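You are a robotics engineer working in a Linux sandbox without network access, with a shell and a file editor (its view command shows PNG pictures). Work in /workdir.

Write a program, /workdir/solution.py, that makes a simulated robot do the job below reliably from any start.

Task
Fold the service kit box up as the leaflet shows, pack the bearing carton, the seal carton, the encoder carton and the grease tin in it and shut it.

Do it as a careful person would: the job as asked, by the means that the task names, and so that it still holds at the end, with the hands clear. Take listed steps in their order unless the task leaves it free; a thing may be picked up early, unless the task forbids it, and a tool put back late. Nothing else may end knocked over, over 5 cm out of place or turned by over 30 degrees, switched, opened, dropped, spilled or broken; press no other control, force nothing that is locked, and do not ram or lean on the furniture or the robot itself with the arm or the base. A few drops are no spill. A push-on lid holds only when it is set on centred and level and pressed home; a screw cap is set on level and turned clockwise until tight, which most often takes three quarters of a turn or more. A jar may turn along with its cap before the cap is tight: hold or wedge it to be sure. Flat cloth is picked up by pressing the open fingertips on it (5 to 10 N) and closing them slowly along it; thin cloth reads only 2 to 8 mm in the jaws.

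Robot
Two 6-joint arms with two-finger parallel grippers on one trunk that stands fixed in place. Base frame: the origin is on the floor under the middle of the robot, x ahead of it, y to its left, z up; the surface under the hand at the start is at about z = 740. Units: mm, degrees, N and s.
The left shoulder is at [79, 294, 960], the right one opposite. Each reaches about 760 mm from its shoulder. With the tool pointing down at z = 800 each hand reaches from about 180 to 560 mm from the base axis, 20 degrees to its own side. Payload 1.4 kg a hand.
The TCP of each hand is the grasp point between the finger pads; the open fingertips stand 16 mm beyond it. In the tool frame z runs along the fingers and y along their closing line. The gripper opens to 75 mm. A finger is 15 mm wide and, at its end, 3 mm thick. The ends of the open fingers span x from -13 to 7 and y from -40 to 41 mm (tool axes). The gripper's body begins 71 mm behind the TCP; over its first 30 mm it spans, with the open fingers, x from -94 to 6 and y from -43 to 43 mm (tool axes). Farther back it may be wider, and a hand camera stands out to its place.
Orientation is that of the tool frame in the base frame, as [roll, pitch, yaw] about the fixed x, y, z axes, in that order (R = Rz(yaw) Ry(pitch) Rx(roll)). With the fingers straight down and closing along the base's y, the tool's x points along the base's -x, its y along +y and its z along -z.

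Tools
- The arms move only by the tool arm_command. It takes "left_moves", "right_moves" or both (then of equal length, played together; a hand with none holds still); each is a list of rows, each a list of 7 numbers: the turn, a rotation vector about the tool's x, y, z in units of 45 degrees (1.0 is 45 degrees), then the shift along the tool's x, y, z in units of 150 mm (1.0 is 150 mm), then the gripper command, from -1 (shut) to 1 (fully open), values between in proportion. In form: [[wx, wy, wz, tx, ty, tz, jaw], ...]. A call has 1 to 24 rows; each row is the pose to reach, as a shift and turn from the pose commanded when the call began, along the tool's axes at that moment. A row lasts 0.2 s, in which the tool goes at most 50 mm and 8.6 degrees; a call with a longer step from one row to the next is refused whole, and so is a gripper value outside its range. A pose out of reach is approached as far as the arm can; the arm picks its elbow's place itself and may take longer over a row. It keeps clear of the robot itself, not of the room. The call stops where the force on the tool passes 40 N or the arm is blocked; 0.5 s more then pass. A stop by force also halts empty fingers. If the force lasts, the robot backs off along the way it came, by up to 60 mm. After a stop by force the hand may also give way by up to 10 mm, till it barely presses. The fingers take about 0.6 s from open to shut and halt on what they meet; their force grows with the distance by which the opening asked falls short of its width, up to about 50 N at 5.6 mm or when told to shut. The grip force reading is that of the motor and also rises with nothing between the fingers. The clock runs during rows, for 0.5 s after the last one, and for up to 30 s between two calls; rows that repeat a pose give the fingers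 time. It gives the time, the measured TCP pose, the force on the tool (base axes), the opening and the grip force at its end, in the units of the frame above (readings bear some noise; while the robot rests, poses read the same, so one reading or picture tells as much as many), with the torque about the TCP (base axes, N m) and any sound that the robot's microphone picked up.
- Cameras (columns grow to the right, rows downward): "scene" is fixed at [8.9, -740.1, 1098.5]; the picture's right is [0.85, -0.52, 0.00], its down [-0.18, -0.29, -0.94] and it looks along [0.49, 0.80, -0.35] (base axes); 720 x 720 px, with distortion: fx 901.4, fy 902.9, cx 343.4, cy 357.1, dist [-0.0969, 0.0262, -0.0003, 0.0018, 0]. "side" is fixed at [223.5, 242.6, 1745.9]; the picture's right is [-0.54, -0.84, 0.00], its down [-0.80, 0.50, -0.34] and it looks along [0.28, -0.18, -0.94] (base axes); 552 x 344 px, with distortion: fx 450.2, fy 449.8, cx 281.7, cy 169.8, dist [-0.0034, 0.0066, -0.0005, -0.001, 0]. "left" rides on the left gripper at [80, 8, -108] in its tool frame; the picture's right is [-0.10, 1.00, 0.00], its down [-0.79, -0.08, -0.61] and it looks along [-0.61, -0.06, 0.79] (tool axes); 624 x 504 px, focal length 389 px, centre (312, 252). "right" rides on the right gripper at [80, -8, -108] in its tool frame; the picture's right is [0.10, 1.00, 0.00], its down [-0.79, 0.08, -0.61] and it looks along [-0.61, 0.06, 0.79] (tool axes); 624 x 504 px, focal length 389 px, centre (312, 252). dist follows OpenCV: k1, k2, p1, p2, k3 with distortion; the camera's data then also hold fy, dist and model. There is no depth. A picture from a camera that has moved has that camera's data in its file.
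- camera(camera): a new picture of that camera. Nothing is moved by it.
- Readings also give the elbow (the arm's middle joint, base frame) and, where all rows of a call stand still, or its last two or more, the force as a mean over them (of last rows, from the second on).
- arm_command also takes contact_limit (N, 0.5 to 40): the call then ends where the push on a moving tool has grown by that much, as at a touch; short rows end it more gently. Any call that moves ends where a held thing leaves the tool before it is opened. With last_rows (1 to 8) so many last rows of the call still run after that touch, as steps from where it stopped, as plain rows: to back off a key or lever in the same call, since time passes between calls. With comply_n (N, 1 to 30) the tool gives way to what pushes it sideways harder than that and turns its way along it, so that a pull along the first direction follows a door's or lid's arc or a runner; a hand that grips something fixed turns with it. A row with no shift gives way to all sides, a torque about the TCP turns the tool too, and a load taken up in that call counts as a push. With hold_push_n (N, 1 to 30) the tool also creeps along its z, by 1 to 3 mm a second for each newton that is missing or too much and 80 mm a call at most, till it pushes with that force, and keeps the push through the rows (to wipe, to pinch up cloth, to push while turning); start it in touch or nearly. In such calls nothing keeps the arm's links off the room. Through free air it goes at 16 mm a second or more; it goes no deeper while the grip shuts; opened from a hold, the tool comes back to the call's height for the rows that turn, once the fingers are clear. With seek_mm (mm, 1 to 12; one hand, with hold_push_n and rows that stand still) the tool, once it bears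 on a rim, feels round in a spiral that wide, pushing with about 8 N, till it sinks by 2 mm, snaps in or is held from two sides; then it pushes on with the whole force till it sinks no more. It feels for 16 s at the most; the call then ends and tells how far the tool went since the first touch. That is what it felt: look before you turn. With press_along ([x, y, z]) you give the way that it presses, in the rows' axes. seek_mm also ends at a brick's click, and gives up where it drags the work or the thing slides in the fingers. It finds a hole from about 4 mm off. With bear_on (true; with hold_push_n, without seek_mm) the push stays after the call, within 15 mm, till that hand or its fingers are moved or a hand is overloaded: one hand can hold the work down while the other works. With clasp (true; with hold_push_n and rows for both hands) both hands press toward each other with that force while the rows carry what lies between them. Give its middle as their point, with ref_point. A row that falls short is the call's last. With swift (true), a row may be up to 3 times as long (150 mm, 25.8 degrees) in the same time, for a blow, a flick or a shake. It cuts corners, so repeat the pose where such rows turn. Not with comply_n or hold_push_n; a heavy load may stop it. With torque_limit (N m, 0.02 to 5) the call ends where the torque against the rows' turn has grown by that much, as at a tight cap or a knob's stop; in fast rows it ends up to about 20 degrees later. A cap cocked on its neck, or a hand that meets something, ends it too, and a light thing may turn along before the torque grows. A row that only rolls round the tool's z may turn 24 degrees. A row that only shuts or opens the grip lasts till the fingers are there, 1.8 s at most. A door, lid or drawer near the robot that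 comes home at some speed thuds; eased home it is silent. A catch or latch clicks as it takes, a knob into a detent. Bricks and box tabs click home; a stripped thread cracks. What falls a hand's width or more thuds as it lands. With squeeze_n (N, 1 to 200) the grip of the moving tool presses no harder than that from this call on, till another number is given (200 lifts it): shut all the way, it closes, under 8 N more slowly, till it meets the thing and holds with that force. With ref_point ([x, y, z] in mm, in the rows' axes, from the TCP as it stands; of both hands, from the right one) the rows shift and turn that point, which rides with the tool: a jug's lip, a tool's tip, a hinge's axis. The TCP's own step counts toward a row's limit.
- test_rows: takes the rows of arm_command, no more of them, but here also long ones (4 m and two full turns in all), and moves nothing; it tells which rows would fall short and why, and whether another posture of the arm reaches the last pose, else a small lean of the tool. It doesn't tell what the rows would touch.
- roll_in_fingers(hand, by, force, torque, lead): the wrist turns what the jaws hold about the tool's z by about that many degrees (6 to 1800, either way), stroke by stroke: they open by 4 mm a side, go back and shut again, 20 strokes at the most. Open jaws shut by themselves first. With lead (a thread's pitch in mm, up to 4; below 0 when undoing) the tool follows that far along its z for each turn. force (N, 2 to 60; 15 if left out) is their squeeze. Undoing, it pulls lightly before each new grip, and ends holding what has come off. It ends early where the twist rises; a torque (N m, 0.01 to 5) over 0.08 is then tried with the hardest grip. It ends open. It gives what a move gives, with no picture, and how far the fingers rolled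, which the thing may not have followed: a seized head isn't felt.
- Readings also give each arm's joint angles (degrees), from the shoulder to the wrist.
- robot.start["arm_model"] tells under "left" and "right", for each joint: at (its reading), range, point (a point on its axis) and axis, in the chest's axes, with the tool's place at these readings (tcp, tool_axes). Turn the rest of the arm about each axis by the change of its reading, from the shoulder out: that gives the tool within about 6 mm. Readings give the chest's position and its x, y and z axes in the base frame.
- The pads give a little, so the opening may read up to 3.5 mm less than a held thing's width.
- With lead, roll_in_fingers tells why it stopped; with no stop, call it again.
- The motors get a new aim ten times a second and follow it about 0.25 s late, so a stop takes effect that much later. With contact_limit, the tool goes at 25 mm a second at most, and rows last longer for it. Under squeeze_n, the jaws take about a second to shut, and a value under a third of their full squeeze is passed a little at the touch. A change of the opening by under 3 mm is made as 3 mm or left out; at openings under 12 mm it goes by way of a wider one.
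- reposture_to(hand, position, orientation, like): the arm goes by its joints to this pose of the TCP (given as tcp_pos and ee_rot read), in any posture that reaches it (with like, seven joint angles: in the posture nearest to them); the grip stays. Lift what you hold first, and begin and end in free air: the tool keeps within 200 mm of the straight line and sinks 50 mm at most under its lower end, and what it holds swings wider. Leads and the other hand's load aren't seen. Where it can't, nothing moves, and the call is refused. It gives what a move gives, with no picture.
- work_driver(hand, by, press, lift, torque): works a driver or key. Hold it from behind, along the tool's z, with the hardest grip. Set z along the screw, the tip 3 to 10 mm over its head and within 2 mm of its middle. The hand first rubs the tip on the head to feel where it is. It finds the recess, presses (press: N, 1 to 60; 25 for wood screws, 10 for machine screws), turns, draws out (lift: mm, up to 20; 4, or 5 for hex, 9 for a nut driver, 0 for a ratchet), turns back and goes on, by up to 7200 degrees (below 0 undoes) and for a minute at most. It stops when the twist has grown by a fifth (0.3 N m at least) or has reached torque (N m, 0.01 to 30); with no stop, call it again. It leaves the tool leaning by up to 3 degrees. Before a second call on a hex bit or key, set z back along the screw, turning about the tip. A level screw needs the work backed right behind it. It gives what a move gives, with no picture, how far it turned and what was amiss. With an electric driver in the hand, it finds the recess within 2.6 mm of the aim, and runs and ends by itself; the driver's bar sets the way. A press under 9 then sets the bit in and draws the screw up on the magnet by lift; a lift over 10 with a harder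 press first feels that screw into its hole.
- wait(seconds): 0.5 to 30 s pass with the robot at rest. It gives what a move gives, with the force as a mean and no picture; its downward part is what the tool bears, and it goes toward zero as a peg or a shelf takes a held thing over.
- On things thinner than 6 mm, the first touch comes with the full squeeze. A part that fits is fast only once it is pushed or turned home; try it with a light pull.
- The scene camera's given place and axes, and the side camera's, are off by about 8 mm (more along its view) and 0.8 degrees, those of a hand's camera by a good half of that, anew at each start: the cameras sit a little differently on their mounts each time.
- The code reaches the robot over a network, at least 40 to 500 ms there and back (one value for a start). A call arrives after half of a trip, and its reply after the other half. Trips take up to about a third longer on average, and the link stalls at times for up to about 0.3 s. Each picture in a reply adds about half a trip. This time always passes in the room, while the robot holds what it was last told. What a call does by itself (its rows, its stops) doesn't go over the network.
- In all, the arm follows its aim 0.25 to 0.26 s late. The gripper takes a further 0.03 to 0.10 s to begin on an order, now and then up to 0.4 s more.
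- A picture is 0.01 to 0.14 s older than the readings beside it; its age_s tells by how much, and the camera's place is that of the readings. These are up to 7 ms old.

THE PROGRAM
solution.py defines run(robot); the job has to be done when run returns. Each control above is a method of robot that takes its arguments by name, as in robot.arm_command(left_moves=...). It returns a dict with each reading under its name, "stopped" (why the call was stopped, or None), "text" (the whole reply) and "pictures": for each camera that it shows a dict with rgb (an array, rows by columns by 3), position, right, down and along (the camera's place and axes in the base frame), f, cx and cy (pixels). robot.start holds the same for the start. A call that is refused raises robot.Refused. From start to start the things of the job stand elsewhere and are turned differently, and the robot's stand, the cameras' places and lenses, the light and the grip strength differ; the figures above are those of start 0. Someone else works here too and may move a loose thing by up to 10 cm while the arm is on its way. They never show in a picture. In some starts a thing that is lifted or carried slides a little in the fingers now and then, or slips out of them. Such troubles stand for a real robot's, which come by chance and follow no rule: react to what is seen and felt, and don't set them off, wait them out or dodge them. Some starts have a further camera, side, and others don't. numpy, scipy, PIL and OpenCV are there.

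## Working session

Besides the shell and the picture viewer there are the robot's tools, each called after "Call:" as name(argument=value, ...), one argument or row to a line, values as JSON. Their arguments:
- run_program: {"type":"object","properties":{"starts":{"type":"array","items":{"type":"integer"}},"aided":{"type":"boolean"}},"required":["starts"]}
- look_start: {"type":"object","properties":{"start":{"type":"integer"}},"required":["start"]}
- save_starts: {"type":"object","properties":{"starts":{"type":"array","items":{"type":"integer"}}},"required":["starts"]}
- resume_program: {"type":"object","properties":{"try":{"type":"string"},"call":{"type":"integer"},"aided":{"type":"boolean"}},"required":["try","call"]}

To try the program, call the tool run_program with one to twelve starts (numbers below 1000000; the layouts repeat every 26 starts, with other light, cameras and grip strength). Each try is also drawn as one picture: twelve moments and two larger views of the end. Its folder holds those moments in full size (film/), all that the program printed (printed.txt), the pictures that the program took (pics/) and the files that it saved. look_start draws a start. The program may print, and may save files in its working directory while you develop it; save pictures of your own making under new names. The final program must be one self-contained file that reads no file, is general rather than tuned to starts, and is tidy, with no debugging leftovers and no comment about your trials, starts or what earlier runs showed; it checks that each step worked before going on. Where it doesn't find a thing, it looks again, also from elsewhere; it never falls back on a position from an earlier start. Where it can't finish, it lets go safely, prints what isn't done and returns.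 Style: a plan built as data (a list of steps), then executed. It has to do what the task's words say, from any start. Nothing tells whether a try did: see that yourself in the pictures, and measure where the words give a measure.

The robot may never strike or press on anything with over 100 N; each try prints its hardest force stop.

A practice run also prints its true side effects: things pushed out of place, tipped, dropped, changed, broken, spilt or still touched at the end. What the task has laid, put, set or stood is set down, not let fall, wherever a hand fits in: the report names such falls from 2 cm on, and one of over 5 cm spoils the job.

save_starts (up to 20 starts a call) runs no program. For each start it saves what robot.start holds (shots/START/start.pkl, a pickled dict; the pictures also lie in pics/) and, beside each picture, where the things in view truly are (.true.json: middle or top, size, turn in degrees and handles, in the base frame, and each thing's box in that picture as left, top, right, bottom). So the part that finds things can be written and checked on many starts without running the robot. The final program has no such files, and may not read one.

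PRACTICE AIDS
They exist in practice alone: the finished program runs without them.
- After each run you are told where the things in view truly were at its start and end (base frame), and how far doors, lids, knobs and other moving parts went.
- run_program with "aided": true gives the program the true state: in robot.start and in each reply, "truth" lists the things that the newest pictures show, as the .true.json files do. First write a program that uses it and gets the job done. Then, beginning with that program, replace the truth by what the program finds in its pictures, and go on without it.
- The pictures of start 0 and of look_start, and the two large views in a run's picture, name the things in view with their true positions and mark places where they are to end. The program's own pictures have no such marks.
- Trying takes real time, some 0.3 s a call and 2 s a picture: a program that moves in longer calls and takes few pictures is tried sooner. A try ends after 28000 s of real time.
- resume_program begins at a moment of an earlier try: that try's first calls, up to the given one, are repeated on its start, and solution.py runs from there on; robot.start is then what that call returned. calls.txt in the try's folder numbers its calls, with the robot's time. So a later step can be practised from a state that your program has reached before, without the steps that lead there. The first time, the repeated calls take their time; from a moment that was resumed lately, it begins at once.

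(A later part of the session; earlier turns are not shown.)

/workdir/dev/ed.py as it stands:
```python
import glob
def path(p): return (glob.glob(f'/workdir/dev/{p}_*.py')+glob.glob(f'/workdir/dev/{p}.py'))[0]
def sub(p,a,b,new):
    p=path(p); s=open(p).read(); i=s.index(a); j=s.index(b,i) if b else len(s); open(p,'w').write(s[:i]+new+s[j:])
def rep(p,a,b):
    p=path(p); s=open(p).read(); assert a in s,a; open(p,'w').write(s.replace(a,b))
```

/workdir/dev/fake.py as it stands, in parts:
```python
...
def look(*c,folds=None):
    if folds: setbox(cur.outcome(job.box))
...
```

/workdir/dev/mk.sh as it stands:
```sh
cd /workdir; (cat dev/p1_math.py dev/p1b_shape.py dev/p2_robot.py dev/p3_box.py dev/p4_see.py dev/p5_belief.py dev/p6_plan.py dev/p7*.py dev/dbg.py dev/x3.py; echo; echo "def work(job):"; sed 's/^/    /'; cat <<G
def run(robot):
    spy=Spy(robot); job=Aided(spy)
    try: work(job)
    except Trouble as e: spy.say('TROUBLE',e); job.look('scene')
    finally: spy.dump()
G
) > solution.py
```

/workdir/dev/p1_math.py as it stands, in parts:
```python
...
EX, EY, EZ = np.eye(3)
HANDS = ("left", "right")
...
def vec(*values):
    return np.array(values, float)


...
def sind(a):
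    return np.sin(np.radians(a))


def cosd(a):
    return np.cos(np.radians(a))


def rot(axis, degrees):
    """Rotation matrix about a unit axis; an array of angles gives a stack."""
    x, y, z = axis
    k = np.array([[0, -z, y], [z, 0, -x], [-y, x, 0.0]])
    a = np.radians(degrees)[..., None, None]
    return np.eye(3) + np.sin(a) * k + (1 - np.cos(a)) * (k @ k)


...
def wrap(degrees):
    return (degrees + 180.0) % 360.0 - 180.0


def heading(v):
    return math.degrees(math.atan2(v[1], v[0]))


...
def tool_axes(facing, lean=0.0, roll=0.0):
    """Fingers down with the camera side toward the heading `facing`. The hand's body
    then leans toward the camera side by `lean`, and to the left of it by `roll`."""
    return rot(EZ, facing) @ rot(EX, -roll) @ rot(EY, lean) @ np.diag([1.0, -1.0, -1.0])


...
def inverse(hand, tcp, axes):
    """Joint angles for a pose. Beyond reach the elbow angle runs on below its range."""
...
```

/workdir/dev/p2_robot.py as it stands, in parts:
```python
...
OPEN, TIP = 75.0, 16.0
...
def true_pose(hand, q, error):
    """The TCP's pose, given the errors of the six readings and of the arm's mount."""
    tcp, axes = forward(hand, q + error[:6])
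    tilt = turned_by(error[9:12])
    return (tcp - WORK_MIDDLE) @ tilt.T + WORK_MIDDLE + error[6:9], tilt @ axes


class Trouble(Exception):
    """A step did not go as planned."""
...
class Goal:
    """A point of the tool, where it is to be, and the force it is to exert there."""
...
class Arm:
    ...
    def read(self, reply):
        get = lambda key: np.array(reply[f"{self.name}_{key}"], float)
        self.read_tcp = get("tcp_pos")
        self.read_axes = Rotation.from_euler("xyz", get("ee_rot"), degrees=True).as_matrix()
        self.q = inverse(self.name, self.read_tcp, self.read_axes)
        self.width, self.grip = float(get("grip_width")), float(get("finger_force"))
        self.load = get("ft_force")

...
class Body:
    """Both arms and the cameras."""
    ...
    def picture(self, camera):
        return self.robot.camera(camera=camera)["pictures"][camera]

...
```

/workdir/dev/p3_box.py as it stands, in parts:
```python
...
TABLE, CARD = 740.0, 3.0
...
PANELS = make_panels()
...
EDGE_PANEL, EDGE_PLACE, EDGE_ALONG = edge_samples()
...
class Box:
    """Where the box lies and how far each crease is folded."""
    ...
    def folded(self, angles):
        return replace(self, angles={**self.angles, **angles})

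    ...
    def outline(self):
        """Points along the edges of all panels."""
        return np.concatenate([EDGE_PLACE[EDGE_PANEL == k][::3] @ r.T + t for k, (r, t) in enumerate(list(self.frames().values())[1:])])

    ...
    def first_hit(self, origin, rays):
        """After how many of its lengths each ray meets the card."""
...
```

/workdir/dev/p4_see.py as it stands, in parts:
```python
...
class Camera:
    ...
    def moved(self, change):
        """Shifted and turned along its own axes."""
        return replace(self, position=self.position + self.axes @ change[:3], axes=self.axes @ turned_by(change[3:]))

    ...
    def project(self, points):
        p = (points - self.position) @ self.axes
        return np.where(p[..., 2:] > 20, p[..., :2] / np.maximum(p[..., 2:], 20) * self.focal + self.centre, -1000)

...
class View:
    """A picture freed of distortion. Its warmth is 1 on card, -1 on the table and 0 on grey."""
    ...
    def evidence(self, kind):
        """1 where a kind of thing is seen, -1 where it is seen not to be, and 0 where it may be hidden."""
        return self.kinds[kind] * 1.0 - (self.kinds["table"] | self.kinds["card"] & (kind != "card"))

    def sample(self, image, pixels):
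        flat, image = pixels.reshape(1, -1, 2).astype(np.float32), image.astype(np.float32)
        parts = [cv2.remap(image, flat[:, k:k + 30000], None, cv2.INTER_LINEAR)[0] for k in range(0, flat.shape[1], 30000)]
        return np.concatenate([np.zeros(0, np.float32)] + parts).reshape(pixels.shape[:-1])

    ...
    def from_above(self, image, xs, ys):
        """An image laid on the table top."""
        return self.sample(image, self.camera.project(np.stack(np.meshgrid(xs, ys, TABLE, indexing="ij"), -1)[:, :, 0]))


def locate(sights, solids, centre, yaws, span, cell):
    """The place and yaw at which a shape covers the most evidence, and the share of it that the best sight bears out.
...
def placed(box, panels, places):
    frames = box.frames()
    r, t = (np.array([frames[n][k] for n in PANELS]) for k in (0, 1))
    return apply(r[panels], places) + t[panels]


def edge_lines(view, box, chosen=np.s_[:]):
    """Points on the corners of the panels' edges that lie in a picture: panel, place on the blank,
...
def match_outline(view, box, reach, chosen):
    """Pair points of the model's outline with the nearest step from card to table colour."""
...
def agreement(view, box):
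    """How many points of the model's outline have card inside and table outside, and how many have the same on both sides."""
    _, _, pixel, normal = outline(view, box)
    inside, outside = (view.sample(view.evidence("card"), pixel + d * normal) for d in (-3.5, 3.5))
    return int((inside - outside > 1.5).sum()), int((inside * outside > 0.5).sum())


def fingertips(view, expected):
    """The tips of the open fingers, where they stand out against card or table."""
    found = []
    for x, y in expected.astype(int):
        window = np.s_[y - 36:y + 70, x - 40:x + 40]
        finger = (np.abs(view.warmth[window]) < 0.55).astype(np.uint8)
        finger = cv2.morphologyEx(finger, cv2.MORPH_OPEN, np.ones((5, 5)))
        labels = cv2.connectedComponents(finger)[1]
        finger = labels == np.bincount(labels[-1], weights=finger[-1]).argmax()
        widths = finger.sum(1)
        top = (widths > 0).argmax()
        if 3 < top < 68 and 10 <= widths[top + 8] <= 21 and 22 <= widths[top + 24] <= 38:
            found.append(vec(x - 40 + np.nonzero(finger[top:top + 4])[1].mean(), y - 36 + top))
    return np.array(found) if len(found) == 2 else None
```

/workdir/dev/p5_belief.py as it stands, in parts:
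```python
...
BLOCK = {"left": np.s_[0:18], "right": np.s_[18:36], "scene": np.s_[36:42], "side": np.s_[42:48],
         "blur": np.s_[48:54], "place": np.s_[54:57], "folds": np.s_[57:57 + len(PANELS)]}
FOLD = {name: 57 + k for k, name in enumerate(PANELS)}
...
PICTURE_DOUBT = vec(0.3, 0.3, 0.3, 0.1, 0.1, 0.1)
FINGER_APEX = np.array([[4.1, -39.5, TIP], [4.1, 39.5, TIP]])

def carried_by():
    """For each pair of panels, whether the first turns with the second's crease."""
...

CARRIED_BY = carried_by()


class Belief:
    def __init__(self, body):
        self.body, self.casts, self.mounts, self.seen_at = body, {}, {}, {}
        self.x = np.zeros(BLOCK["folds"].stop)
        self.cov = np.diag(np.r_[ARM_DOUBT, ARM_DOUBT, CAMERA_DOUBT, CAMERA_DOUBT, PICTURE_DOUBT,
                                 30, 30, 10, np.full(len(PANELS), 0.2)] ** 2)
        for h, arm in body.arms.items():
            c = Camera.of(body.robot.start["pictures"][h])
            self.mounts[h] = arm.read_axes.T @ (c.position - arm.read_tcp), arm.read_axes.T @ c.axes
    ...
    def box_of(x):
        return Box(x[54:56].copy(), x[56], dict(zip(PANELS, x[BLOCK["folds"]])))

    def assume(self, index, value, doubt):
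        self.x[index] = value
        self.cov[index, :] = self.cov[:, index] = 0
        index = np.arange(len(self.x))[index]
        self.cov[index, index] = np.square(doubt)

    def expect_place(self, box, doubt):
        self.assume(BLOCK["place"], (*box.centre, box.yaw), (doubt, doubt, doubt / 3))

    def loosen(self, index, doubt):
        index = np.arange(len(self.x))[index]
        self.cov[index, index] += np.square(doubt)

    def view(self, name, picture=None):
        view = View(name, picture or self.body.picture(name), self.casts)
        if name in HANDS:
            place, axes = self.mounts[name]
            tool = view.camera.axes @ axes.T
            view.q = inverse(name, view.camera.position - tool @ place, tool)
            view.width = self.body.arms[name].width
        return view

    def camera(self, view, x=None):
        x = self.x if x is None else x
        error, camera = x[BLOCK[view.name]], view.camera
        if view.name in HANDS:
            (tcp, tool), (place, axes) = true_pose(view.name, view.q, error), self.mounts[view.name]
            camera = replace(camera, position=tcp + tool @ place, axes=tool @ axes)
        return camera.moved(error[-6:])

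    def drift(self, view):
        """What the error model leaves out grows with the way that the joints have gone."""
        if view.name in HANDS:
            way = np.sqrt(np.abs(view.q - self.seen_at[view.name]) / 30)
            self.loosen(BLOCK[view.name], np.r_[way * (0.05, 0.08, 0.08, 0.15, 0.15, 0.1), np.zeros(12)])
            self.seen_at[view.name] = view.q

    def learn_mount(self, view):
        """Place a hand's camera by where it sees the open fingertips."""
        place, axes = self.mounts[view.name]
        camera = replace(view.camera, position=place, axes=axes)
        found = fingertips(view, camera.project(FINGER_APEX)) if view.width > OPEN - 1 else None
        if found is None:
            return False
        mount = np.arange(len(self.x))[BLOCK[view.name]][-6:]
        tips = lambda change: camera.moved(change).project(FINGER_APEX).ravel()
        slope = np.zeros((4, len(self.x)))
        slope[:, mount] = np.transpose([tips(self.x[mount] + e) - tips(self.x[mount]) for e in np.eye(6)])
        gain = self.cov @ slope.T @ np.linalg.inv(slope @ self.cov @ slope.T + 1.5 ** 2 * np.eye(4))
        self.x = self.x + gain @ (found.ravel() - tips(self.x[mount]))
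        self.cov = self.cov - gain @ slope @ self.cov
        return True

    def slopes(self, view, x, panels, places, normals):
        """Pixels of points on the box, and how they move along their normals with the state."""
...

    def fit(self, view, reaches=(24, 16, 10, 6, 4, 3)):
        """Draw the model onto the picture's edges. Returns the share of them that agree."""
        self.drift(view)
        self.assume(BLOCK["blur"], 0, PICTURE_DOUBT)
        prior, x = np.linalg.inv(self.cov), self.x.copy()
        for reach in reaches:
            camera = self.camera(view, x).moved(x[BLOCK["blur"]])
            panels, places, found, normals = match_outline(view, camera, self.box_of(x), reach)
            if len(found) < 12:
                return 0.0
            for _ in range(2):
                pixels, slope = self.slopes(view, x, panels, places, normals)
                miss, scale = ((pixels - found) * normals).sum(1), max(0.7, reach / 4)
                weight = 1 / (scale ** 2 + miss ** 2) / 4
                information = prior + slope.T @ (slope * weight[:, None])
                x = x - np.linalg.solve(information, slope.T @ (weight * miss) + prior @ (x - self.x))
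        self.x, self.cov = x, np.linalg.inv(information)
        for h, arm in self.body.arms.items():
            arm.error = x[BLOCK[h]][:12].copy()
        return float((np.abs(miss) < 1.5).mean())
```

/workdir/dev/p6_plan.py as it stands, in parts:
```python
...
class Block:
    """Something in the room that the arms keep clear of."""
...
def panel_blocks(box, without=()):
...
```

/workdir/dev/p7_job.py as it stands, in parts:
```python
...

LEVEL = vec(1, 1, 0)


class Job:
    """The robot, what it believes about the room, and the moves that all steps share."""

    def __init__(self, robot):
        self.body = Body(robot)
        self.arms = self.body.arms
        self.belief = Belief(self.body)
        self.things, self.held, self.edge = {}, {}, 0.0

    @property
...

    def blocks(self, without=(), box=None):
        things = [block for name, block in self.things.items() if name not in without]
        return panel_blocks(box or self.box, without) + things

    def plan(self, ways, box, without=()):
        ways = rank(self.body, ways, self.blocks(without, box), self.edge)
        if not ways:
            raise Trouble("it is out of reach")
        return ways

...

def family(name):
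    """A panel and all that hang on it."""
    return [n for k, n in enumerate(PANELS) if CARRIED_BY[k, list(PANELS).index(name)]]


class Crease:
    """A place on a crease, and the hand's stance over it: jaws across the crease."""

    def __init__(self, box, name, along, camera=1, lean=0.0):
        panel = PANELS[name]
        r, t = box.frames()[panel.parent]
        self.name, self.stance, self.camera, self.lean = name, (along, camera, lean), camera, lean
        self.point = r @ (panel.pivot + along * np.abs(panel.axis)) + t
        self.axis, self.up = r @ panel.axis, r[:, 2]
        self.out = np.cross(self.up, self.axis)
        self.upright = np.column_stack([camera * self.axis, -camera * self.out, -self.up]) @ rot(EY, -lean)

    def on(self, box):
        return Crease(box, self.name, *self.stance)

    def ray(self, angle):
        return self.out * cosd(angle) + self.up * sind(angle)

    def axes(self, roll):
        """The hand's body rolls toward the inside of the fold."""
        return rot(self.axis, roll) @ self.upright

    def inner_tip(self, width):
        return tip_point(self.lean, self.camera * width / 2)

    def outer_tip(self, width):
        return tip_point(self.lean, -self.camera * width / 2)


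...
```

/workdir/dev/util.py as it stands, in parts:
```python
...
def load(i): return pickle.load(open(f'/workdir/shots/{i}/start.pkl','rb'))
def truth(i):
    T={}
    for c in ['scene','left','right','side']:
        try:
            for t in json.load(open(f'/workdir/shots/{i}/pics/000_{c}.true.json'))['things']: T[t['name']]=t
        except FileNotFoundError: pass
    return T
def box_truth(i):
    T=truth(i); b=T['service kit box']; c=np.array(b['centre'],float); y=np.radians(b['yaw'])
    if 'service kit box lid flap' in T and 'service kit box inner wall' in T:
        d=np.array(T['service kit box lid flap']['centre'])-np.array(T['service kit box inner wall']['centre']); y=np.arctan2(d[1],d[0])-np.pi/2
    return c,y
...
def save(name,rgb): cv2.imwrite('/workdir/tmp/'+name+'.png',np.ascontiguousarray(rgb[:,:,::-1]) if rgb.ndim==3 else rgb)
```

```bash
cd /workdir/dev; python3 - <<'EOF'
from ed import *
sub('p5','    def view(self, name, picture=None):','    def learn_mount','''    def view(self, name, picture=None):
        view = View(name, picture or self.body.picture(name), self.casts)
        if name in HANDS:
            place, axes = self.mounts[name]
            tool = view.given.axes @ axes.T
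            view.q = inverse(name, view.given.position - tool @ place, tool)
            way = np.sqrt(np.abs(view.q - self.seen_at[name]) / 30)
            self.loosen(BLOCK[name], np.r_[way * DRIFT, np.zeros(12)])
            self.seen_at[name] = view.q
            if self.body.arms[name].width > OPEN - 1:
                self.learn_mount(view)
        view.camera = self.camera(view, self.x)
        return view

    def camera(self, view, x):
        error, camera = x[BLOCK[view.name]], view.given
        if view.name in HANDS:
            (tcp, tool), (place, axes) = true_pose(view.name, view.q, error), self.mounts[view.name]
            camera = replace(camera, position=tcp + tool @ place, axes=tool @ axes)
        return camera.moved(error[-6:])

''')
rep('p5','FINGER_APEX =','DRIFT = vec(0.05, 0.08, 0.08, 0.15, 0.15, 0.1)  # what the error model leaves out, for 30 degrees that a joint has gone\nFINGER_APEX =')
sub('p5','        camera = replace(view.camera, position=place, axes=axes)','        mount = np','''        camera = replace(view.given, position=place, axes=axes)
        found = fingertips(view, camera.project(FINGER_APEX))
        if found is None:
            return
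''')
rep('p5','''        self.cov = self.cov - gain @ slope @ self.cov
        return True
''','''        self.cov = self.cov - gain @ slope @ self.cov
''')
sub('p5','    def fit(self, view','','''    def fit(self, view, reaches=(24, 16, 10, 6, 4, 3), without=(), seeming=None):
        """Draw the model onto a picture's edges, beginning where the box seems to lie if that is given."""
        self.assume(BLOCK["blur"], 0, PICTURE_DOUBT)
        prior, x = np.linalg.inv(self.cov), self.x.copy()
        information, chosen = prior, ~np.isin(EDGE_PANEL, [list(PANELS).index(name) for name in without])
        for reach in (8,) * bool(seeming) + reaches:
            view.camera = self.camera(view, x).moved(x[BLOCK["blur"]])
            panels, places, found, normals = outline(view, seeming) if seeming else match_outline(view, self.box_of(x), reach, chosen)
            if len(found) < 8:
                break
            for _ in range(2):
                pixels, slope = self.slopes(view, x, panels, places, normals)
                miss, scale = ((pixels - found) * normals).sum(1), max(0.7, reach / 4)
                weight = 1 / (scale ** 2 + (0 * miss if seeming else miss ** 2)) / 4
                information = prior + slope.T @ (slope * weight[:, None])
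                x = x - np.linalg.solve(information, slope.T @ (weight * miss) + prior @ (x - self.x))
            seeming = None
        self.x, self.cov = x, np.linalg.inv(information)
        view.camera = self.camera(view, x).moved(x[BLOCK["blur"]])

    def seeming_place(self, views, span, turn):
        """Where in the neighbourhood of its last place the box's shape fits the card in the pictures best."""
        box, sights = self.box, [(view, view.evidence("card")) for view in views]
        for span, turn, cell, step in ((span, turn, 5, 4), (15, 4, 2, 1)):
            centre, yaw, _ = locate(sights, box.solids(), box.centre, box.yaw + np.arange(-turn, turn + 1, step), span, cell)
            box = replace(box, centre=centre, yaw=yaw)
        return box

    def agrees(self, views):
        right, wrong = np.sum([agreement(view, self.box) for view in views], 0)
        return wrong < 0.25 * right + 4
''')
EOF
cat > p5b_find.py <<'EOF'


# ------------------------------------------------- the rest of the table top

SIZES = {"encoder carton": vec(62, 46, 19), "grease tin": vec(46, 46, 18), "seal carton": vec(50, 46, 16), "bearing carton": vec(44, 44, 17)}
LEAFLET_WIDTH, LEAFLET_LENGTH, LEAFLET_LEAN = 420.0, 265.0, 30.0


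def corners(*ranges):
    return np.array(list(product(*ranges)), float)


def table_edge(views):
    """The x at which the table begins."""
    xs, ys = np.arange(120.0, 480, 2), np.arange(-480.0, 481, 8)
    table, grey = (sum(view.from_above(view.kinds[kind], xs, ys).sum(1) for view in views) for kind in ("table", "grey"))
    return xs[np.cumsum(table / (table + grey + 1) - 0.35).argmin()]


def find_leaflet(views, edge):
    """The leaflet's foot is where white begins beyond the table's colour."""
    across = (-LEAFLET_WIDTH / 2, LEAFLET_WIDTH / 2)
    solids = [(1, corners([0], across, (0, 60)) @ rot(EY, LEAFLET_LEAN).T), (-1, corners((-30, 0), across, [0]))]
    sights = []
    for view in views:
        white = view.kinds["grey"] & (view.light > np.median(view.light[view.kinds["table"]]) + 0.35)
        sights.append((view, white * 1.0 - view.kinds["table"]))
    centre, yaw, _ = locate(sights, solids, vec(edge + 330, 0), np.arange(-36.0, 37, 3), 260, 5)
    axes = rot(EZ, yaw) @ rot(EY, LEAFLET_LEAN)
    return Block(vec(*centre, TABLE) + axes @ vec(60, 0, LEAFLET_LENGTH / 2), axes, vec(64, LEAFLET_WIDTH / 2 + 6, LEAFLET_LENGTH / 2))


def find_thing(views, name, near, span):
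    """A carton or the tin, by its colour and shape. None if it is not seen."""
    half, base = SIZES[name] / 2, near[2] - TABLE
    if "tin" in name:
        rim = np.array([vec(half[0] * cosd(a), half[0] * sind(a), z) for a in range(0, 360, 15) for z in (0.5 * half[2], half[2])])
        solid, turn = rim + (base + half[2]) * EZ, 0
    else:
        solid, turn = (corners((-1, 1), (-1, 1), (0, 2)) * half + base * EZ), 90
    sights = [(view, view.evidence(name)) for view in views]
    centre, yaw, _ = locate(sights, [(1, solid)], near[:2], np.arange(-turn, turn + 1.0, 20), span, 4)
    clear = lambda sight: sight[0].from_above(sight[1] > 0, *(c + np.arange(-60.0, 61, 3) for c in centre)).sum()
    nearest = max(sights, key=lambda s: min(clear(s), 120) * s[0].camera.focal[0] / np.linalg.norm(s[0].camera.position - vec(*centre, TABLE)))
    for span, turn, step in ((30, turn, 6), (6, turn / 15, 1.5)):
        centre, yaw, share = locate([nearest], [(1, solid)], centre, yaw + np.arange(-turn, turn + 1.0, step), span, 1)
    return Block(vec(*centre, near[2] + half[2]), rot(EZ, yaw), half) if share > 0.25 else None
EOF
cat > /workdir/tmp/t1.py <<'EOF'
import sys,time; sys.path.insert(0,'/workdir/dev')
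for f in ('p1_math','p1b_shape','p2_robot','p3_box','p4_see','p5_belief','p5b_find','p6_plan'): exec(open(f'/workdir/dev/{f}.py').read())
from util import *
np.set_printoptions(precision=1,suppress=True,linewidth=170)
class R: pass
ims=[]
for i in range(26):
    r=R(); r.start=s=load(i); T=truth(i); t0=time.time()
    b=Belief(Body(r)); views=[b.view(n,s['pictures'][n]) for n in ('scene','left','right')]
    b.expect_place(Box(vec(430,0),0),30); box=b.seeming_place(views,260,180); b.expect_place(box,25); e0=box
    for v in views:
        v.camera=b.camera(v,b.x); b.fit(v,(16,10,6,4,3),seeming=b.seeming_place([v],60,8))
    c,y=box_truth(i); t1=time.time()
    edge=table_edge(views); L=find_leaflet(views,edge); out=[]
    for n in SIZES:
        th=find_thing(views,n,vec(480,0,TABLE),640)
        out.append('none' if th is None else '%4.0f,%4.0f,%3.0f'%(*(th.centre-T[n]['centre'])[:2],wrap(4*(heading(th.axes[:,0])-T[n]['yaw']))/4*('tin' not in n)))
    print(i,'box',e0.centre-c[:2],b.box.centre-c[:2],'%.1f'%wrap(b.box.yaw-np.degrees(y)),[agreement(v,b.box) for v in views],'edge',edge,'|',' | '.join(out),'t %.1f %.1f'%(t1-t0,time.time()-t1))
    v=views[0]; im=cv2.undistort(np.ascontiguousarray(s['pictures']['scene']['rgb']),np.array([[v.given.focal[0],0,v.given.centre[0]],[0,v.given.focal[1],v.given.centre[1]],[0,0,1]]),v.given.distortion)
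    q=corners([-1],(-1,1),(-1,1))[[0,1,3,2]]*L.half@L.axes.T+L.centre; cv2.polylines(im,[v.camera.project(q).astype(np.int32)],True,(255,0,255),2)
    cv2.polylines(im,[v.camera.project(np.array([vec(edge,y,TABLE) for y in (-450,450)])).astype(np.int32)],False,(255,255,0),2)
    ims.append(cv2.resize(im,(280,280),interpolation=cv2.INTER_AREA))
ims+=[ims[0]*0]*2
save('ov',np.vstack([np.hstack(ims[k:k+7]) for k in range(0,28,7)]))
EOF
cd /workdir; OMP_NUM_THREADS=1 python3 tmp/t1.py
```

```text
0 box [9. 7.] [-1.6 -1.8] 0.1 [(75, 71), (239, 0), (223, 0)] edge 304.0 |    1,  -2, -2 |   -5,  -1, -0 |    5,   3, -0 |    4,   2, -5 t 5.4 1.9
1 box [-7. 11.] [-4.1  5.3] 0.2 [(354, 0), (6, 11), (229, 2)] edge 198.0 |   -8,   4,  0 |   -8,   7,  0 |   -2,   5,  3 |   -2,   5, -4 t 5.0 1.8
2 box [ 1. -8.] [ 9.2 -5. ] -0.5 [(302, 2), (292, 1), (236, 0)] edge 310.0 |   17,  -8, -2 |    8,  -7,  0 |    6,  -9, -4 |    6,  -7, -2 t 4.9 1.8
3 box [ 69. 106.] [ 61.1 127.4] 176.5 [(113, 130), (53, 132), (89, 61)] edge 216.0 |  -11,  -9,  3 |   22,  -4, -0 | none |   13,   0,  1 t 4.8 1.9
4 box [13. 15.] [-3.4  0.9] 0.2 [(118, 39), (162, 19), (221, 0)] edge 252.0 |   -1,  -2,  0 |   -3,  -1, -0 |    3,  -1, -5 |    3,  -1,  4 t 5.0 1.9
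5 box [-6. 19.] [ 1.  -0.6] 0.0 [(294, 4), (222, 1), (124, 0)] edge 248.0 |    0,  -2,  0 |   -1,  -2, -0 |   -3,  -3,  1 |   -3,  -2, -1 t 5.2 2.0
6 box [13. -2.] [-3.4 -3. ] -0.6 [(115, 104), (109, 14), (298, 0)] edge 206.0 |    0,  -8,  2 |   -2,  -7, -0 |    4, -11, -2 |    2, -12,  2 t 5.3 1.8
7 box [5. 7.] [ 1.4 -3.2] -0.2 [(138, 50), (75, 58), (257, 0)] edge 252.0 |    7,  -9, -1 |    3, -12, -0 |   -1, -13, -4 |   -2, -11,  4 t 5.2 1.9
8 box [-19.   9.] [-5.9  6.5] 0.5 [(19, 235), (101, 5), (246, 0)] edge 236.0 |  -12,   7,  2 |  -16,  12, -0 |  -11,  20,  3 |  -13,  22, -1 t 5.6 1.8
9 box [-1. -4.] [-6.6 -2.4] 0.6 [(398, 0), (167, 2), (160, 0)] edge 192.0 |  -11,  -6,  1 | none |   -3,  -1,  0 |   -3,  -2, -5 t 5.9 1.7
10 box [-3.  6.] [-0.7 -1.1] -0.7 [(269, 1), (101, 0), (298, 0)] edge 250.0 |   -1,  -3, -4 |   -4,  -1,  0 |   -1,  -5, -2 |   -4,  -6,  7 t 6.0 2.1
11 box [-9.  3.] [-7.6 -6.6] 0.6 [(140, 27), (88, 135), (268, 0)] edge 240.0 |  -17,  -4, -5 |  -15, -21,  0 |  -13,  -6,  2 |   -7,  -6,  2 t 6.0 2.4
12 box [ 9. 28.] [ 5.2 -0.6] -0.5 [(98, 285), (112, 28), (295, 0)] edge 214.0 |    1,   0,  0 | none |   10,   5,  2 |   11,  -2,  8 t 6.1 2.2
13 box [-11.  -3.] [ 0.  -7.7] -0.9 [(0, 175), (65, 247), (48, 0)] edge 296.0 |   31,   9, -0 |   42,  52,  0 |   37,  34,-43 |    2,  -6, -1 t 5.8 2.9
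14 box [-14.  -9.] [5.7 0. ] -0.2 [(94, 290), (267, 0), (278, 0)] edge 294.0 |    7,  -3, -1 |    3,  -5,  0 |    3,   0, -0 |    5,   0, -1 t 6.1 2.2
15 box [ 0. 10.] [3.5 4.5] 0.6 [(161, 37), (147, 34), (201, 0)] edge 352.0 |    0,   7, -1 |   -5,   6,  0 |   10,  17,  4 |    5,  16, -2 t 5.4 2.0
16 box [-4.  9.] [-4.4 -1.1] 0.4 [(273, 3), (329, 1), (252, 1)] edge 246.0 |   -5,  -3,  0 |   -8,  -1, -0 |   -2,   4, -2 |   -2,   3,  1 t 5.1 1.9
17 box [-8. -5.] [-5.   0.3] 0.1 [(437, 0), (114, 113), (306, 0)] edge 198.0 |  -11,  -2, -3 | none |   -6,   3,  2 |   -5,   2,  1 t 5.1 1.9
18 box [6. 5.] [-2.7  3.2] 0.3 [(88, 114), (109, 10), (248, 0)] edge 256.0 |    8,  10, -6 |    4,   3,  0 |    4,   9,  0 |    4,  10,  0 t 5.1 1.8
19 box [ -7. -18.] [ 0.6 -8. ] 0.0 [(207, 47), (26, 137), (195, 1)] edge 250.0 |   -5, -15,  2 |   -5, -12, -0 |    0, -19,  2 |   -1, -18, -6 t 5.0 1.9
20 box [12. 15.] [ 4.9 -2.5] -0.3 [(81, 63), (231, 0), (183, 1)] edge 308.0 | none |    6,  -5, -0 |    5,  -3,  0 |    3,  -5,  4 t 5.2 1.9
21 box [-12.  -6.] [-1.6  4.5] 0.1 [(75, 155), (103, 20), (286, 0)] edge 342.0 |  -13,  11, -6 |   -8,   9, -0 |   -5,  14,  3 |   -5,  15,  2 t 5.3 2.1
22 box [-3.  3.] [-1.  -7.2] -0.5 [(297, 0), (132, 0), (154, 0)] edge 202.0 |    0,  -7, -7 |   -4,  -8,  0 |   -2,  -9,  2 |   -1,  -8, -4 t 5.7 1.9
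23 box [-13.  -5.] [-1.3 -2. ] 0.1 [(105, 66), (140, 0), (157, 0)] edge 238.0 | none |    0,  -6, -0 |   -9,  -6, -1 |   -8,  -7,  4 t 5.0 1.9
24 box [ 2. -9.] [2.7 2.1] -0.4 [(230, 1), (264, 1), (382, 0)] edge 252.0 |    6,   1, -0 |    6,   2,  0 |    0,   5, -0 |   -1,   3, -4 t 4.9 1.9
25 box [ -6. -22.] [-6.1 -3.2] -0.0 [(388, 0), (46, 1), (77, 0)] edge 294.0 |   -8,  -8,  8 |   -9,   0,  0 |   -7,  -5,  2 | none t 5.3 2.3
```

View /workdir/tmp/ov.png

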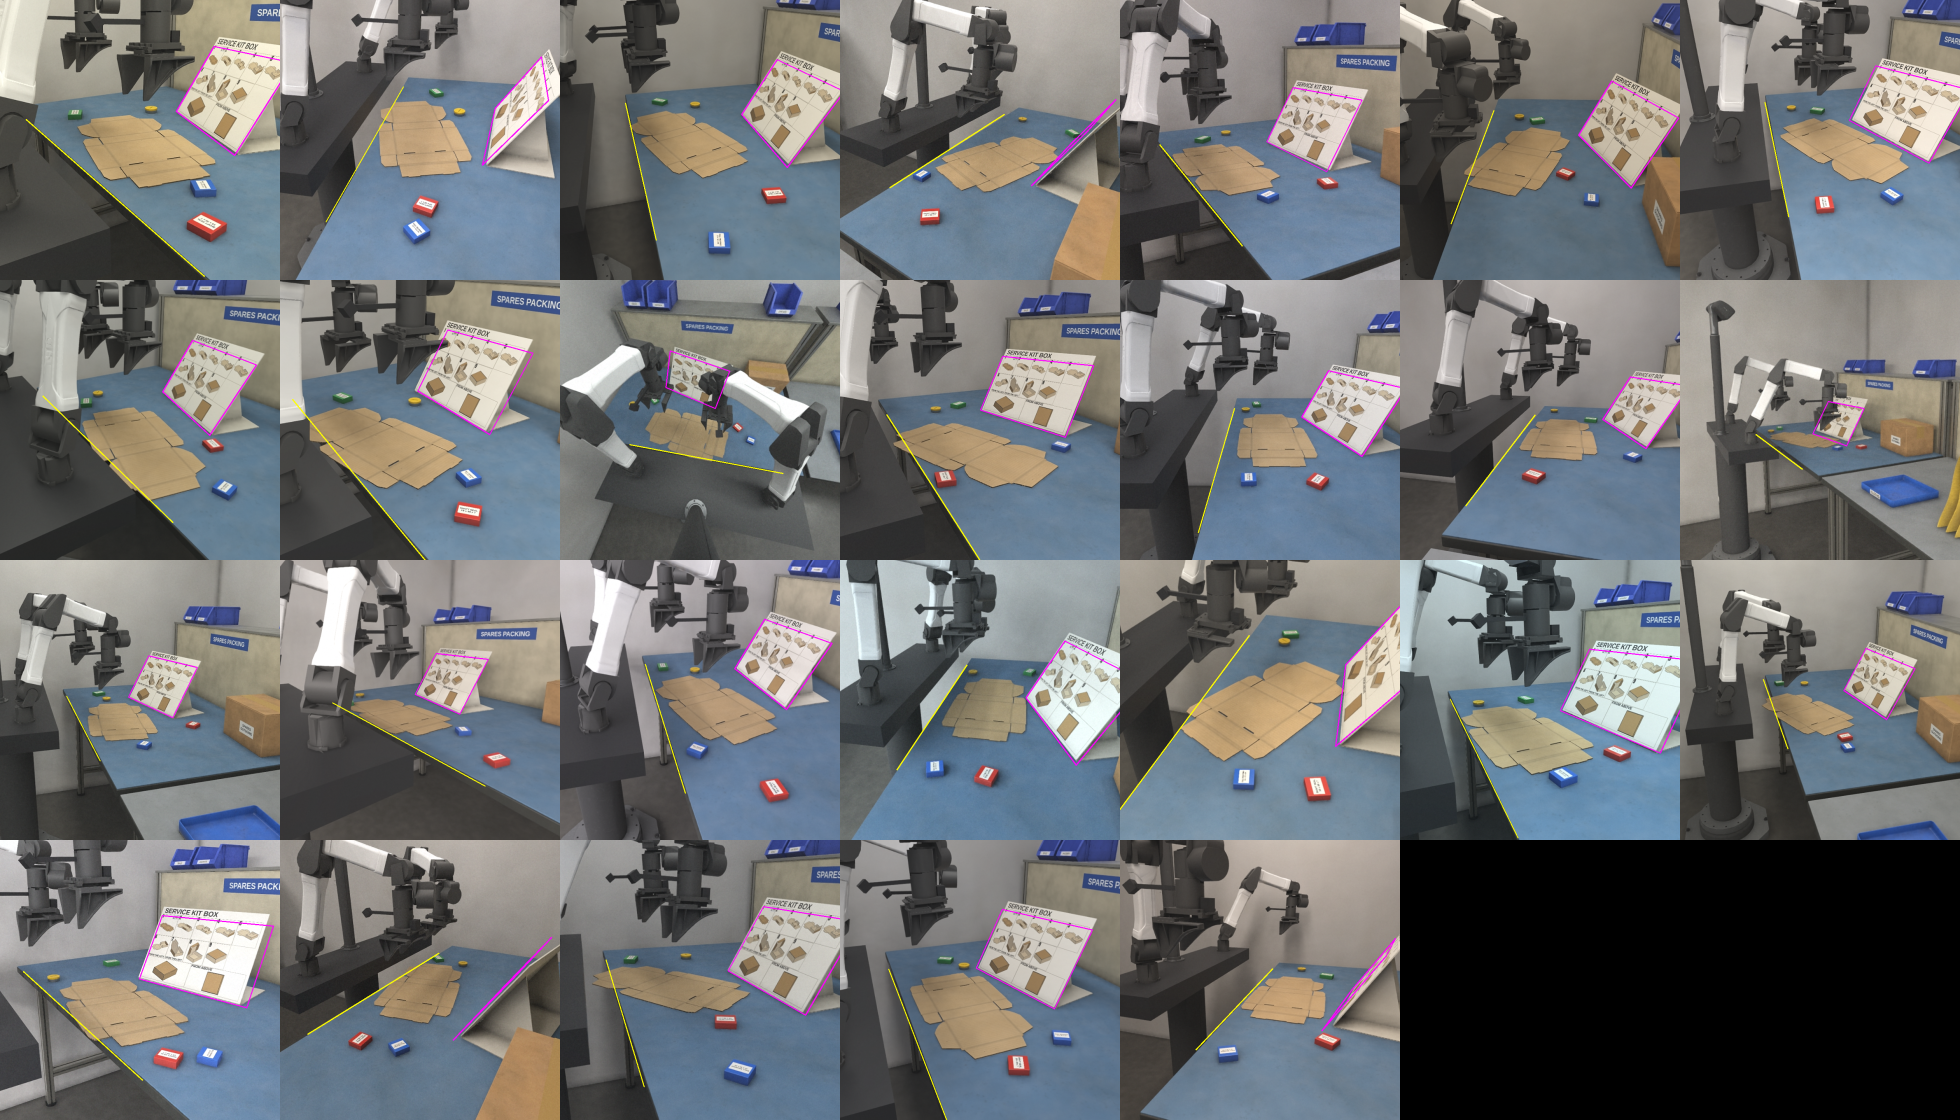

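```bash
cd /workdir/dev; python3 - <<'EOF'
from ed import *
rep('p5b','420.0, 265.0, 30.0','420.0, 297.0, 30.0')
rep('p4','def fingertips(view','''def likeness(view, boxes, chosen):
    """How well each of several boxes, which differ in the chosen edges, explains a picture:
    its outline is to hold card and no table, and where it shows an edge the picture is to have one."""
    camera, lines = view.camera, [edge_lines(view, box, chosen) for box in boxes]
    pixels = np.concatenate([pixel for _, _, pixel, _, _ in lines])
    if len(pixels) < 20:
        return np.zeros(len(boxes))
    low, high, card = pixels.min(0) - 3, pixels.max(0) + 3, view.evidence("card")
    grid = low + (high - low) * (np.arange(3000)[:, None] * (0.7548777, 0.5698403) % 1)
    rays, worth, scores = camera.rays(grid), view.sample(card, grid) * np.prod(high - low) / len(grid) / 60, []
    for box, (panels, places, pixel, normal, scale) in zip(boxes, lines):
        across = pixel[:, None] + np.arange(-4, 4.1)[:, None] * normal[:, None]
        patch = across + np.linspace(-2.5, 2.5, 6)[:, None, None, None] * (normal[:, ::-1] * (1, -1) * scale[:, None])[:, None]
        light, warmth = (view.sample(image, patch).mean(0) for image in (view.light, view.warmth))
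        contrast = (np.abs(light[:, 4:8] - light[:, 1:5]) + 0.15 * np.abs(warmth[:, 4:8] - warmth[:, 1:5])).max(1)
        shown = box.first_hit(camera.position, placed(box, panels, places) - camera.position) > 0.99
        shown &= np.abs(view.sample(card, across[:, ::8])).min(1) > 0.5
        edges = np.clip(contrast / 0.07 - 1, -1, 1.5) * shown * np.minimum(scale, 3) / 3
        scores.append(edges.sum() + worth[np.isfinite(box.first_hit(camera.position, rays))].sum())
    return np.array(scores)


def fingertips(view''')
rep('p5','''CARRIED_BY = carried_by()
''','''CARRIED_BY = carried_by()


def family(*names):
    """Panels and all that hang on them."""
    return [n for n, row in zip(PANELS, CARRIED_BY) if row[np.isin(list(PANELS), names)].any()]


def edges_of(names):
    return np.isin(list(PANELS), names)[EDGE_PANEL]
''')
sub('p7_','def family(name):','class Crease','')
rep('p5','information, chosen = prior, ~np.isin(EDGE_PANEL, [list(PANELS).index(name) for name in without])','information, chosen = prior, ~edges_of(without)')
sub('p5','    def agrees(self','','''    def refresh(self, views):
        for view in views:
            view.camera = self.camera(view, self.x)
        for hand, arm in self.body.arms.items():
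            arm.error = self.x[BLOCK[hand]][:12].copy()

    def misfit(self, views):
        """The share of the model's outline that the pictures speak against."""
        right, wrong = np.sum([agreement(view, self.box) for view in views], 0)
        return wrong / (right + wrong + 15)

    def search(self, views, places, span, turn):
        """Find the box anew around one of several places. Returns the misfit."""
        x, cov, results = self.x, self.cov, []
        for place in places:
            self.x, self.cov = x.copy(), cov.copy()
            self.expect_place(place, 25)
            self.refresh(views)
            self.expect_place(self.seeming_place(views, span, turn), 25)
            for view in views:
                self.refresh([view])
                self.fit(view, (16, 10, 6, 4, 3), seeming=self.seeming_place([view], 60, 8))
            self.refresh(views)
            results.append((self.misfit(views), self.x, self.cov))
        misfit, self.x, self.cov = min(results, key=lambda result: result[0])
        self.refresh(views)
        return misfit

    def scan(self, views, folds):
        """Try each crease's angles through its range, and take those that explain the pictures best."""
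        trials = list(product(*(np.arange(low, high + 1.0, 2.5 * len(folds)) for low, high in folds.values())))
        boxes = [self.box.folded(dict(zip(folds, trial))) for trial in trials]
        best = trials[np.argmax(sum(likeness(view, boxes, edges_of(family(*folds))) for view in views))]
        self.assume([FOLD[name] for name in folds], best, 2.0 * len(folds))

    def follow(self, views, folds, moved):
        """Bring the belief up to date with new pictures. Returns the misfit."""
        self.loosen(BLOCK["place"], (moved, moved, moved / 3))
        self.loosen(BLOCK["folds"], 0.5 * (self.x[BLOCK["folds"]] > 5))
        if folds:
            for view in views:
                self.fit(view, without=family(*folds))
            self.refresh(views)
            self.scan(views, folds)
        for view in views:
            self.fit(view, (8, 5, 3) if folds else (24, 16, 10, 6, 4, 3))
        self.refresh(views)
        return self.misfit(views)
''')
sub('p7_','    def blocks(self','    def plan(self','''    def look(self, *cameras, folds=None, moved=2.0):
        """See where the box is, which may have moved a little, and how far the creases named in `folds` are folded."""
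        belief, folds = self.belief, folds or {}
        views = [belief.view(name) for name in dict.fromkeys(cameras + ("scene",) * bool(folds))]
        before = belief.x.copy(), belief.cov.copy()
        if belief.follow(views, folds, moved) > LOST:
            views += [belief.view(name) for name in self.fixed if name not in [view.name for view in views]]
            belief.x[:BLOCK["folds"].start], belief.cov = before[0][:BLOCK["folds"].start], before[1]
            belief.search(views, [self.box], 140, 40)
            if belief.follow(views, folds, 5) > LOST:
                belief.x, belief.cov = before
                belief.refresh(views)
                raise Trouble("the box does not look as it should")
        return views

    def survey(self):
        """Find the blank, learn from it how far the arms and cameras are off, and find what else is on the table."""
        belief = self.belief
        views = [belief.view(name, picture) for name, picture in self.body.robot.start["pictures"].items()]
        belief.search(views, [Box(vec(430, 0), yaw) for yaw in (0, 180)], 260, 88)
        for place, facing, lean, roll in SURVEY:
            self.follow({hand: [Goal(vec(*place) * (1, s, 1), tool_axes(s * facing, lean, s * roll), OPEN, np.zeros(3))]
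                         for hand, s in zip(HANDS, (1, -1))}, step=45, turn=8)
            for hand in HANDS:
                views.append(belief.view(hand))
                belief.fit(views[-1], (40, 24, 16, 10, 6, 4, 3))
        belief.refresh(views)
        self.edge = table_edge(views)
        self.things["leaflet"] = find_leaflet(views, self.edge)
        for name in SIZES:
            self.things[name] = find_thing(views, name, vec(480, 0, TABLE), 640)
        return views

    def blocks(self, without=(), box=None):
        things = [block for name, block in self.things.items() if name not in without]
        return panel_blocks(box or self.box, without) + things

''')
rep('p7_','LEVEL = vec(1, 1, 0)\n','''LEVEL = vec(1, 1, 0)
LOST = 0.25  # the misfit above which the box is searched for
# Where the left hand looks round from: its place, its camera's side, its lean and its roll. The right hand mirrors it.
SURVEY = (((390, 150, 990), 180, 20, 0), ((330, 280, 990), 235, 15, 0), ((330, 240, 900), 120, 5, -15), ((370, 150, 930), 165, -25, 15))
''')
rep('p7_','''        self.things, self.held, self.edge = {}, {}, 0.0
''','''        self.fixed = [name for name in robot.start["pictures"] if name not in HANDS]
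        self.things, self.held, self.edge = {}, {}, 0.0
''')
EOF
sed -i 's#dev/p5_belief.py#dev/p5_belief.py dev/p5b_find.py#' mk.sh; cat ed.py; cat fake.py
```

```text
import glob
def path(p): return (glob.glob(f'/workdir/dev/{p}_*.py')+glob.glob(f'/workdir/dev/{p}.py'))[0]
def sub(p,a,b,new):
    p=path(p); s=open(p).read(); i=s.index(a); j=s.index(b,i) if b else len(s); open(p,'w').write(s[:i]+new+s[j:])
def rep(p,a,b):
    p=path(p); s=open(p).read(); assert a in s,a; open(p,'w').write(s.replace(a,b))
"""A kinematic stand-in for the robot, to check planning without a try."""
import sys,os,time,pickle,json,numpy as np
sys.path.insert(0,'/workdir'); sys.path.insert(0,'/workdir/dev'); i=int(sys.argv[1]); os.makedirs(f'/workdir/tmp/f{i}',exist_ok=True); os.chdir(f'/workdir/tmp/f{i}')
import solution as S, util
from scipy.spatial.transform import Rotation as Ro
class Fake:
    Refused=ValueError
    def __init__(s,i):
        s.start=util.load(i); s.start['truth']=list(util.truth(i).values()); s.r={k:v for k,v in s.start.items() if k not in('pictures','truth')}; s.r.update(text='',stopped=None)
    def arm_command(s,left_moves=None,right_moves=None,**k):
        for h,m in (('left',left_moves),('right',right_moves)):
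            if m:
                R=Ro.from_euler('xyz',s.r[h+'_ee_rot'],degrees=True).as_matrix(); x=np.array(m[-1])
                s.r[h+'_tcp_pos']=s.r[h+'_tcp_pos']+R@x[3:6]*150; s.r[h+'_ee_rot']=Ro.from_matrix(R@S.turned_by(x[:3]*45)).as_euler('xyz',degrees=True); s.r[h+'_grip_width']=max((x[6]+1)*37.5,58*(k.get('squeeze_n')==5))
                n=len(m)
        s.r['time']+=.2*n+.5; return dict(s.r)
    def camera(s,camera): return dict(s.r,pictures={camera:s.start['pictures'][camera]})
S.Job.miss=lambda s,h,g:np.zeros(3)
spy=S.Spy(Fake(i)); job=S.Aided(spy)
for a in job.arms.values(): a.error=np.zeros(12); a.settle()
job.belief.x[56]=np.degrees(util.box_truth(i)[1])
if os.path.exists('/workdir/tmp/rooms.pkl'):
    job.edge,extra=pickle.load(open('/workdir/tmp/rooms.pkl','rb'))[i]; job.things.update({k:S.Block(*v) for k,v in extra.items()})
def setbox(b):
    for n,a in b.angles.items(): job.belief.x[S.FOLD[n]]=a
def look(*c,folds=None):
    if folds: setbox(cur.outcome(job.box))
job.look=look; job.ck=lambda:None; job.sync=lambda:None
t=time.time(); plan=S.make_plan(job); out=[]
for k,cur in enumerate(plan):
    t1=time.time(); b0=job.box
    if cur.done(job): continue
    try:
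        ways=S.arrange(job,plan[k:]); b=job.box
        tag=f"{'[%.0f,%.0f,%.0f] '%(*b.centre,b.yaw) if b.distance(b0)>1 else ''}{type(cur).__name__[:2]}{cur.name[0]}{cur.name[-1] if cur.name[-1] in '+-' else ''}:{sum(w.cost for w in ways):.1f}"
        out.append(tag); cur.act(job,*ways)
    except S.Trouble as e:
        out.append(f'**{cur}: {e}**'); job.held={}; job.let_go()
    setbox(cur.outcome(job.box))
    if isinstance(cur,S.Pack): job.things[cur.name].centre=job.box.at(*S.CELLS[cur.name],9)
    if job.box.distance(b0)>1:
        for n in S.CELLS:
            if b0.holds(job.things[n].centre): job.things[n].centre=job.box.at(*S.CELLS[n],9)
c,y=util.box_truth(i)
print(i,'(%.0f,%.0f,%.0f) edge %.0f:'%(c[0],c[1],np.degrees(y),job.edge),' '.join(out),'| %.0f s, sim %.0f'%(time.time()-t,job.body.reply['time']))Traceback (most recent call last):
  File "<stdin>", line 38, in <module>
  File "/workdir/dev/ed.py", line 4, in sub
    p=path(p); s=open(p).read(); i=s.index(a); j=s.index(b,i) if b else len(s); open(p,'w').write(s[:i]+new+s[j:])
  File "/workdir/dev/ed.py", line 2, in path
    def path(p): return (glob.glob(f'/workdir/dev/{p}_*.py')+glob.glob(f'/workdir/dev/{p}.py'))[0]
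                        ~~~~~~~~~~~~~~~~~~~~~~~~~~~~~~~~~~~~~~~~~~~~~~~~~~~~~~~~~~~~~~~~~~~~~~~^^^
IndexError: list index out of range
```

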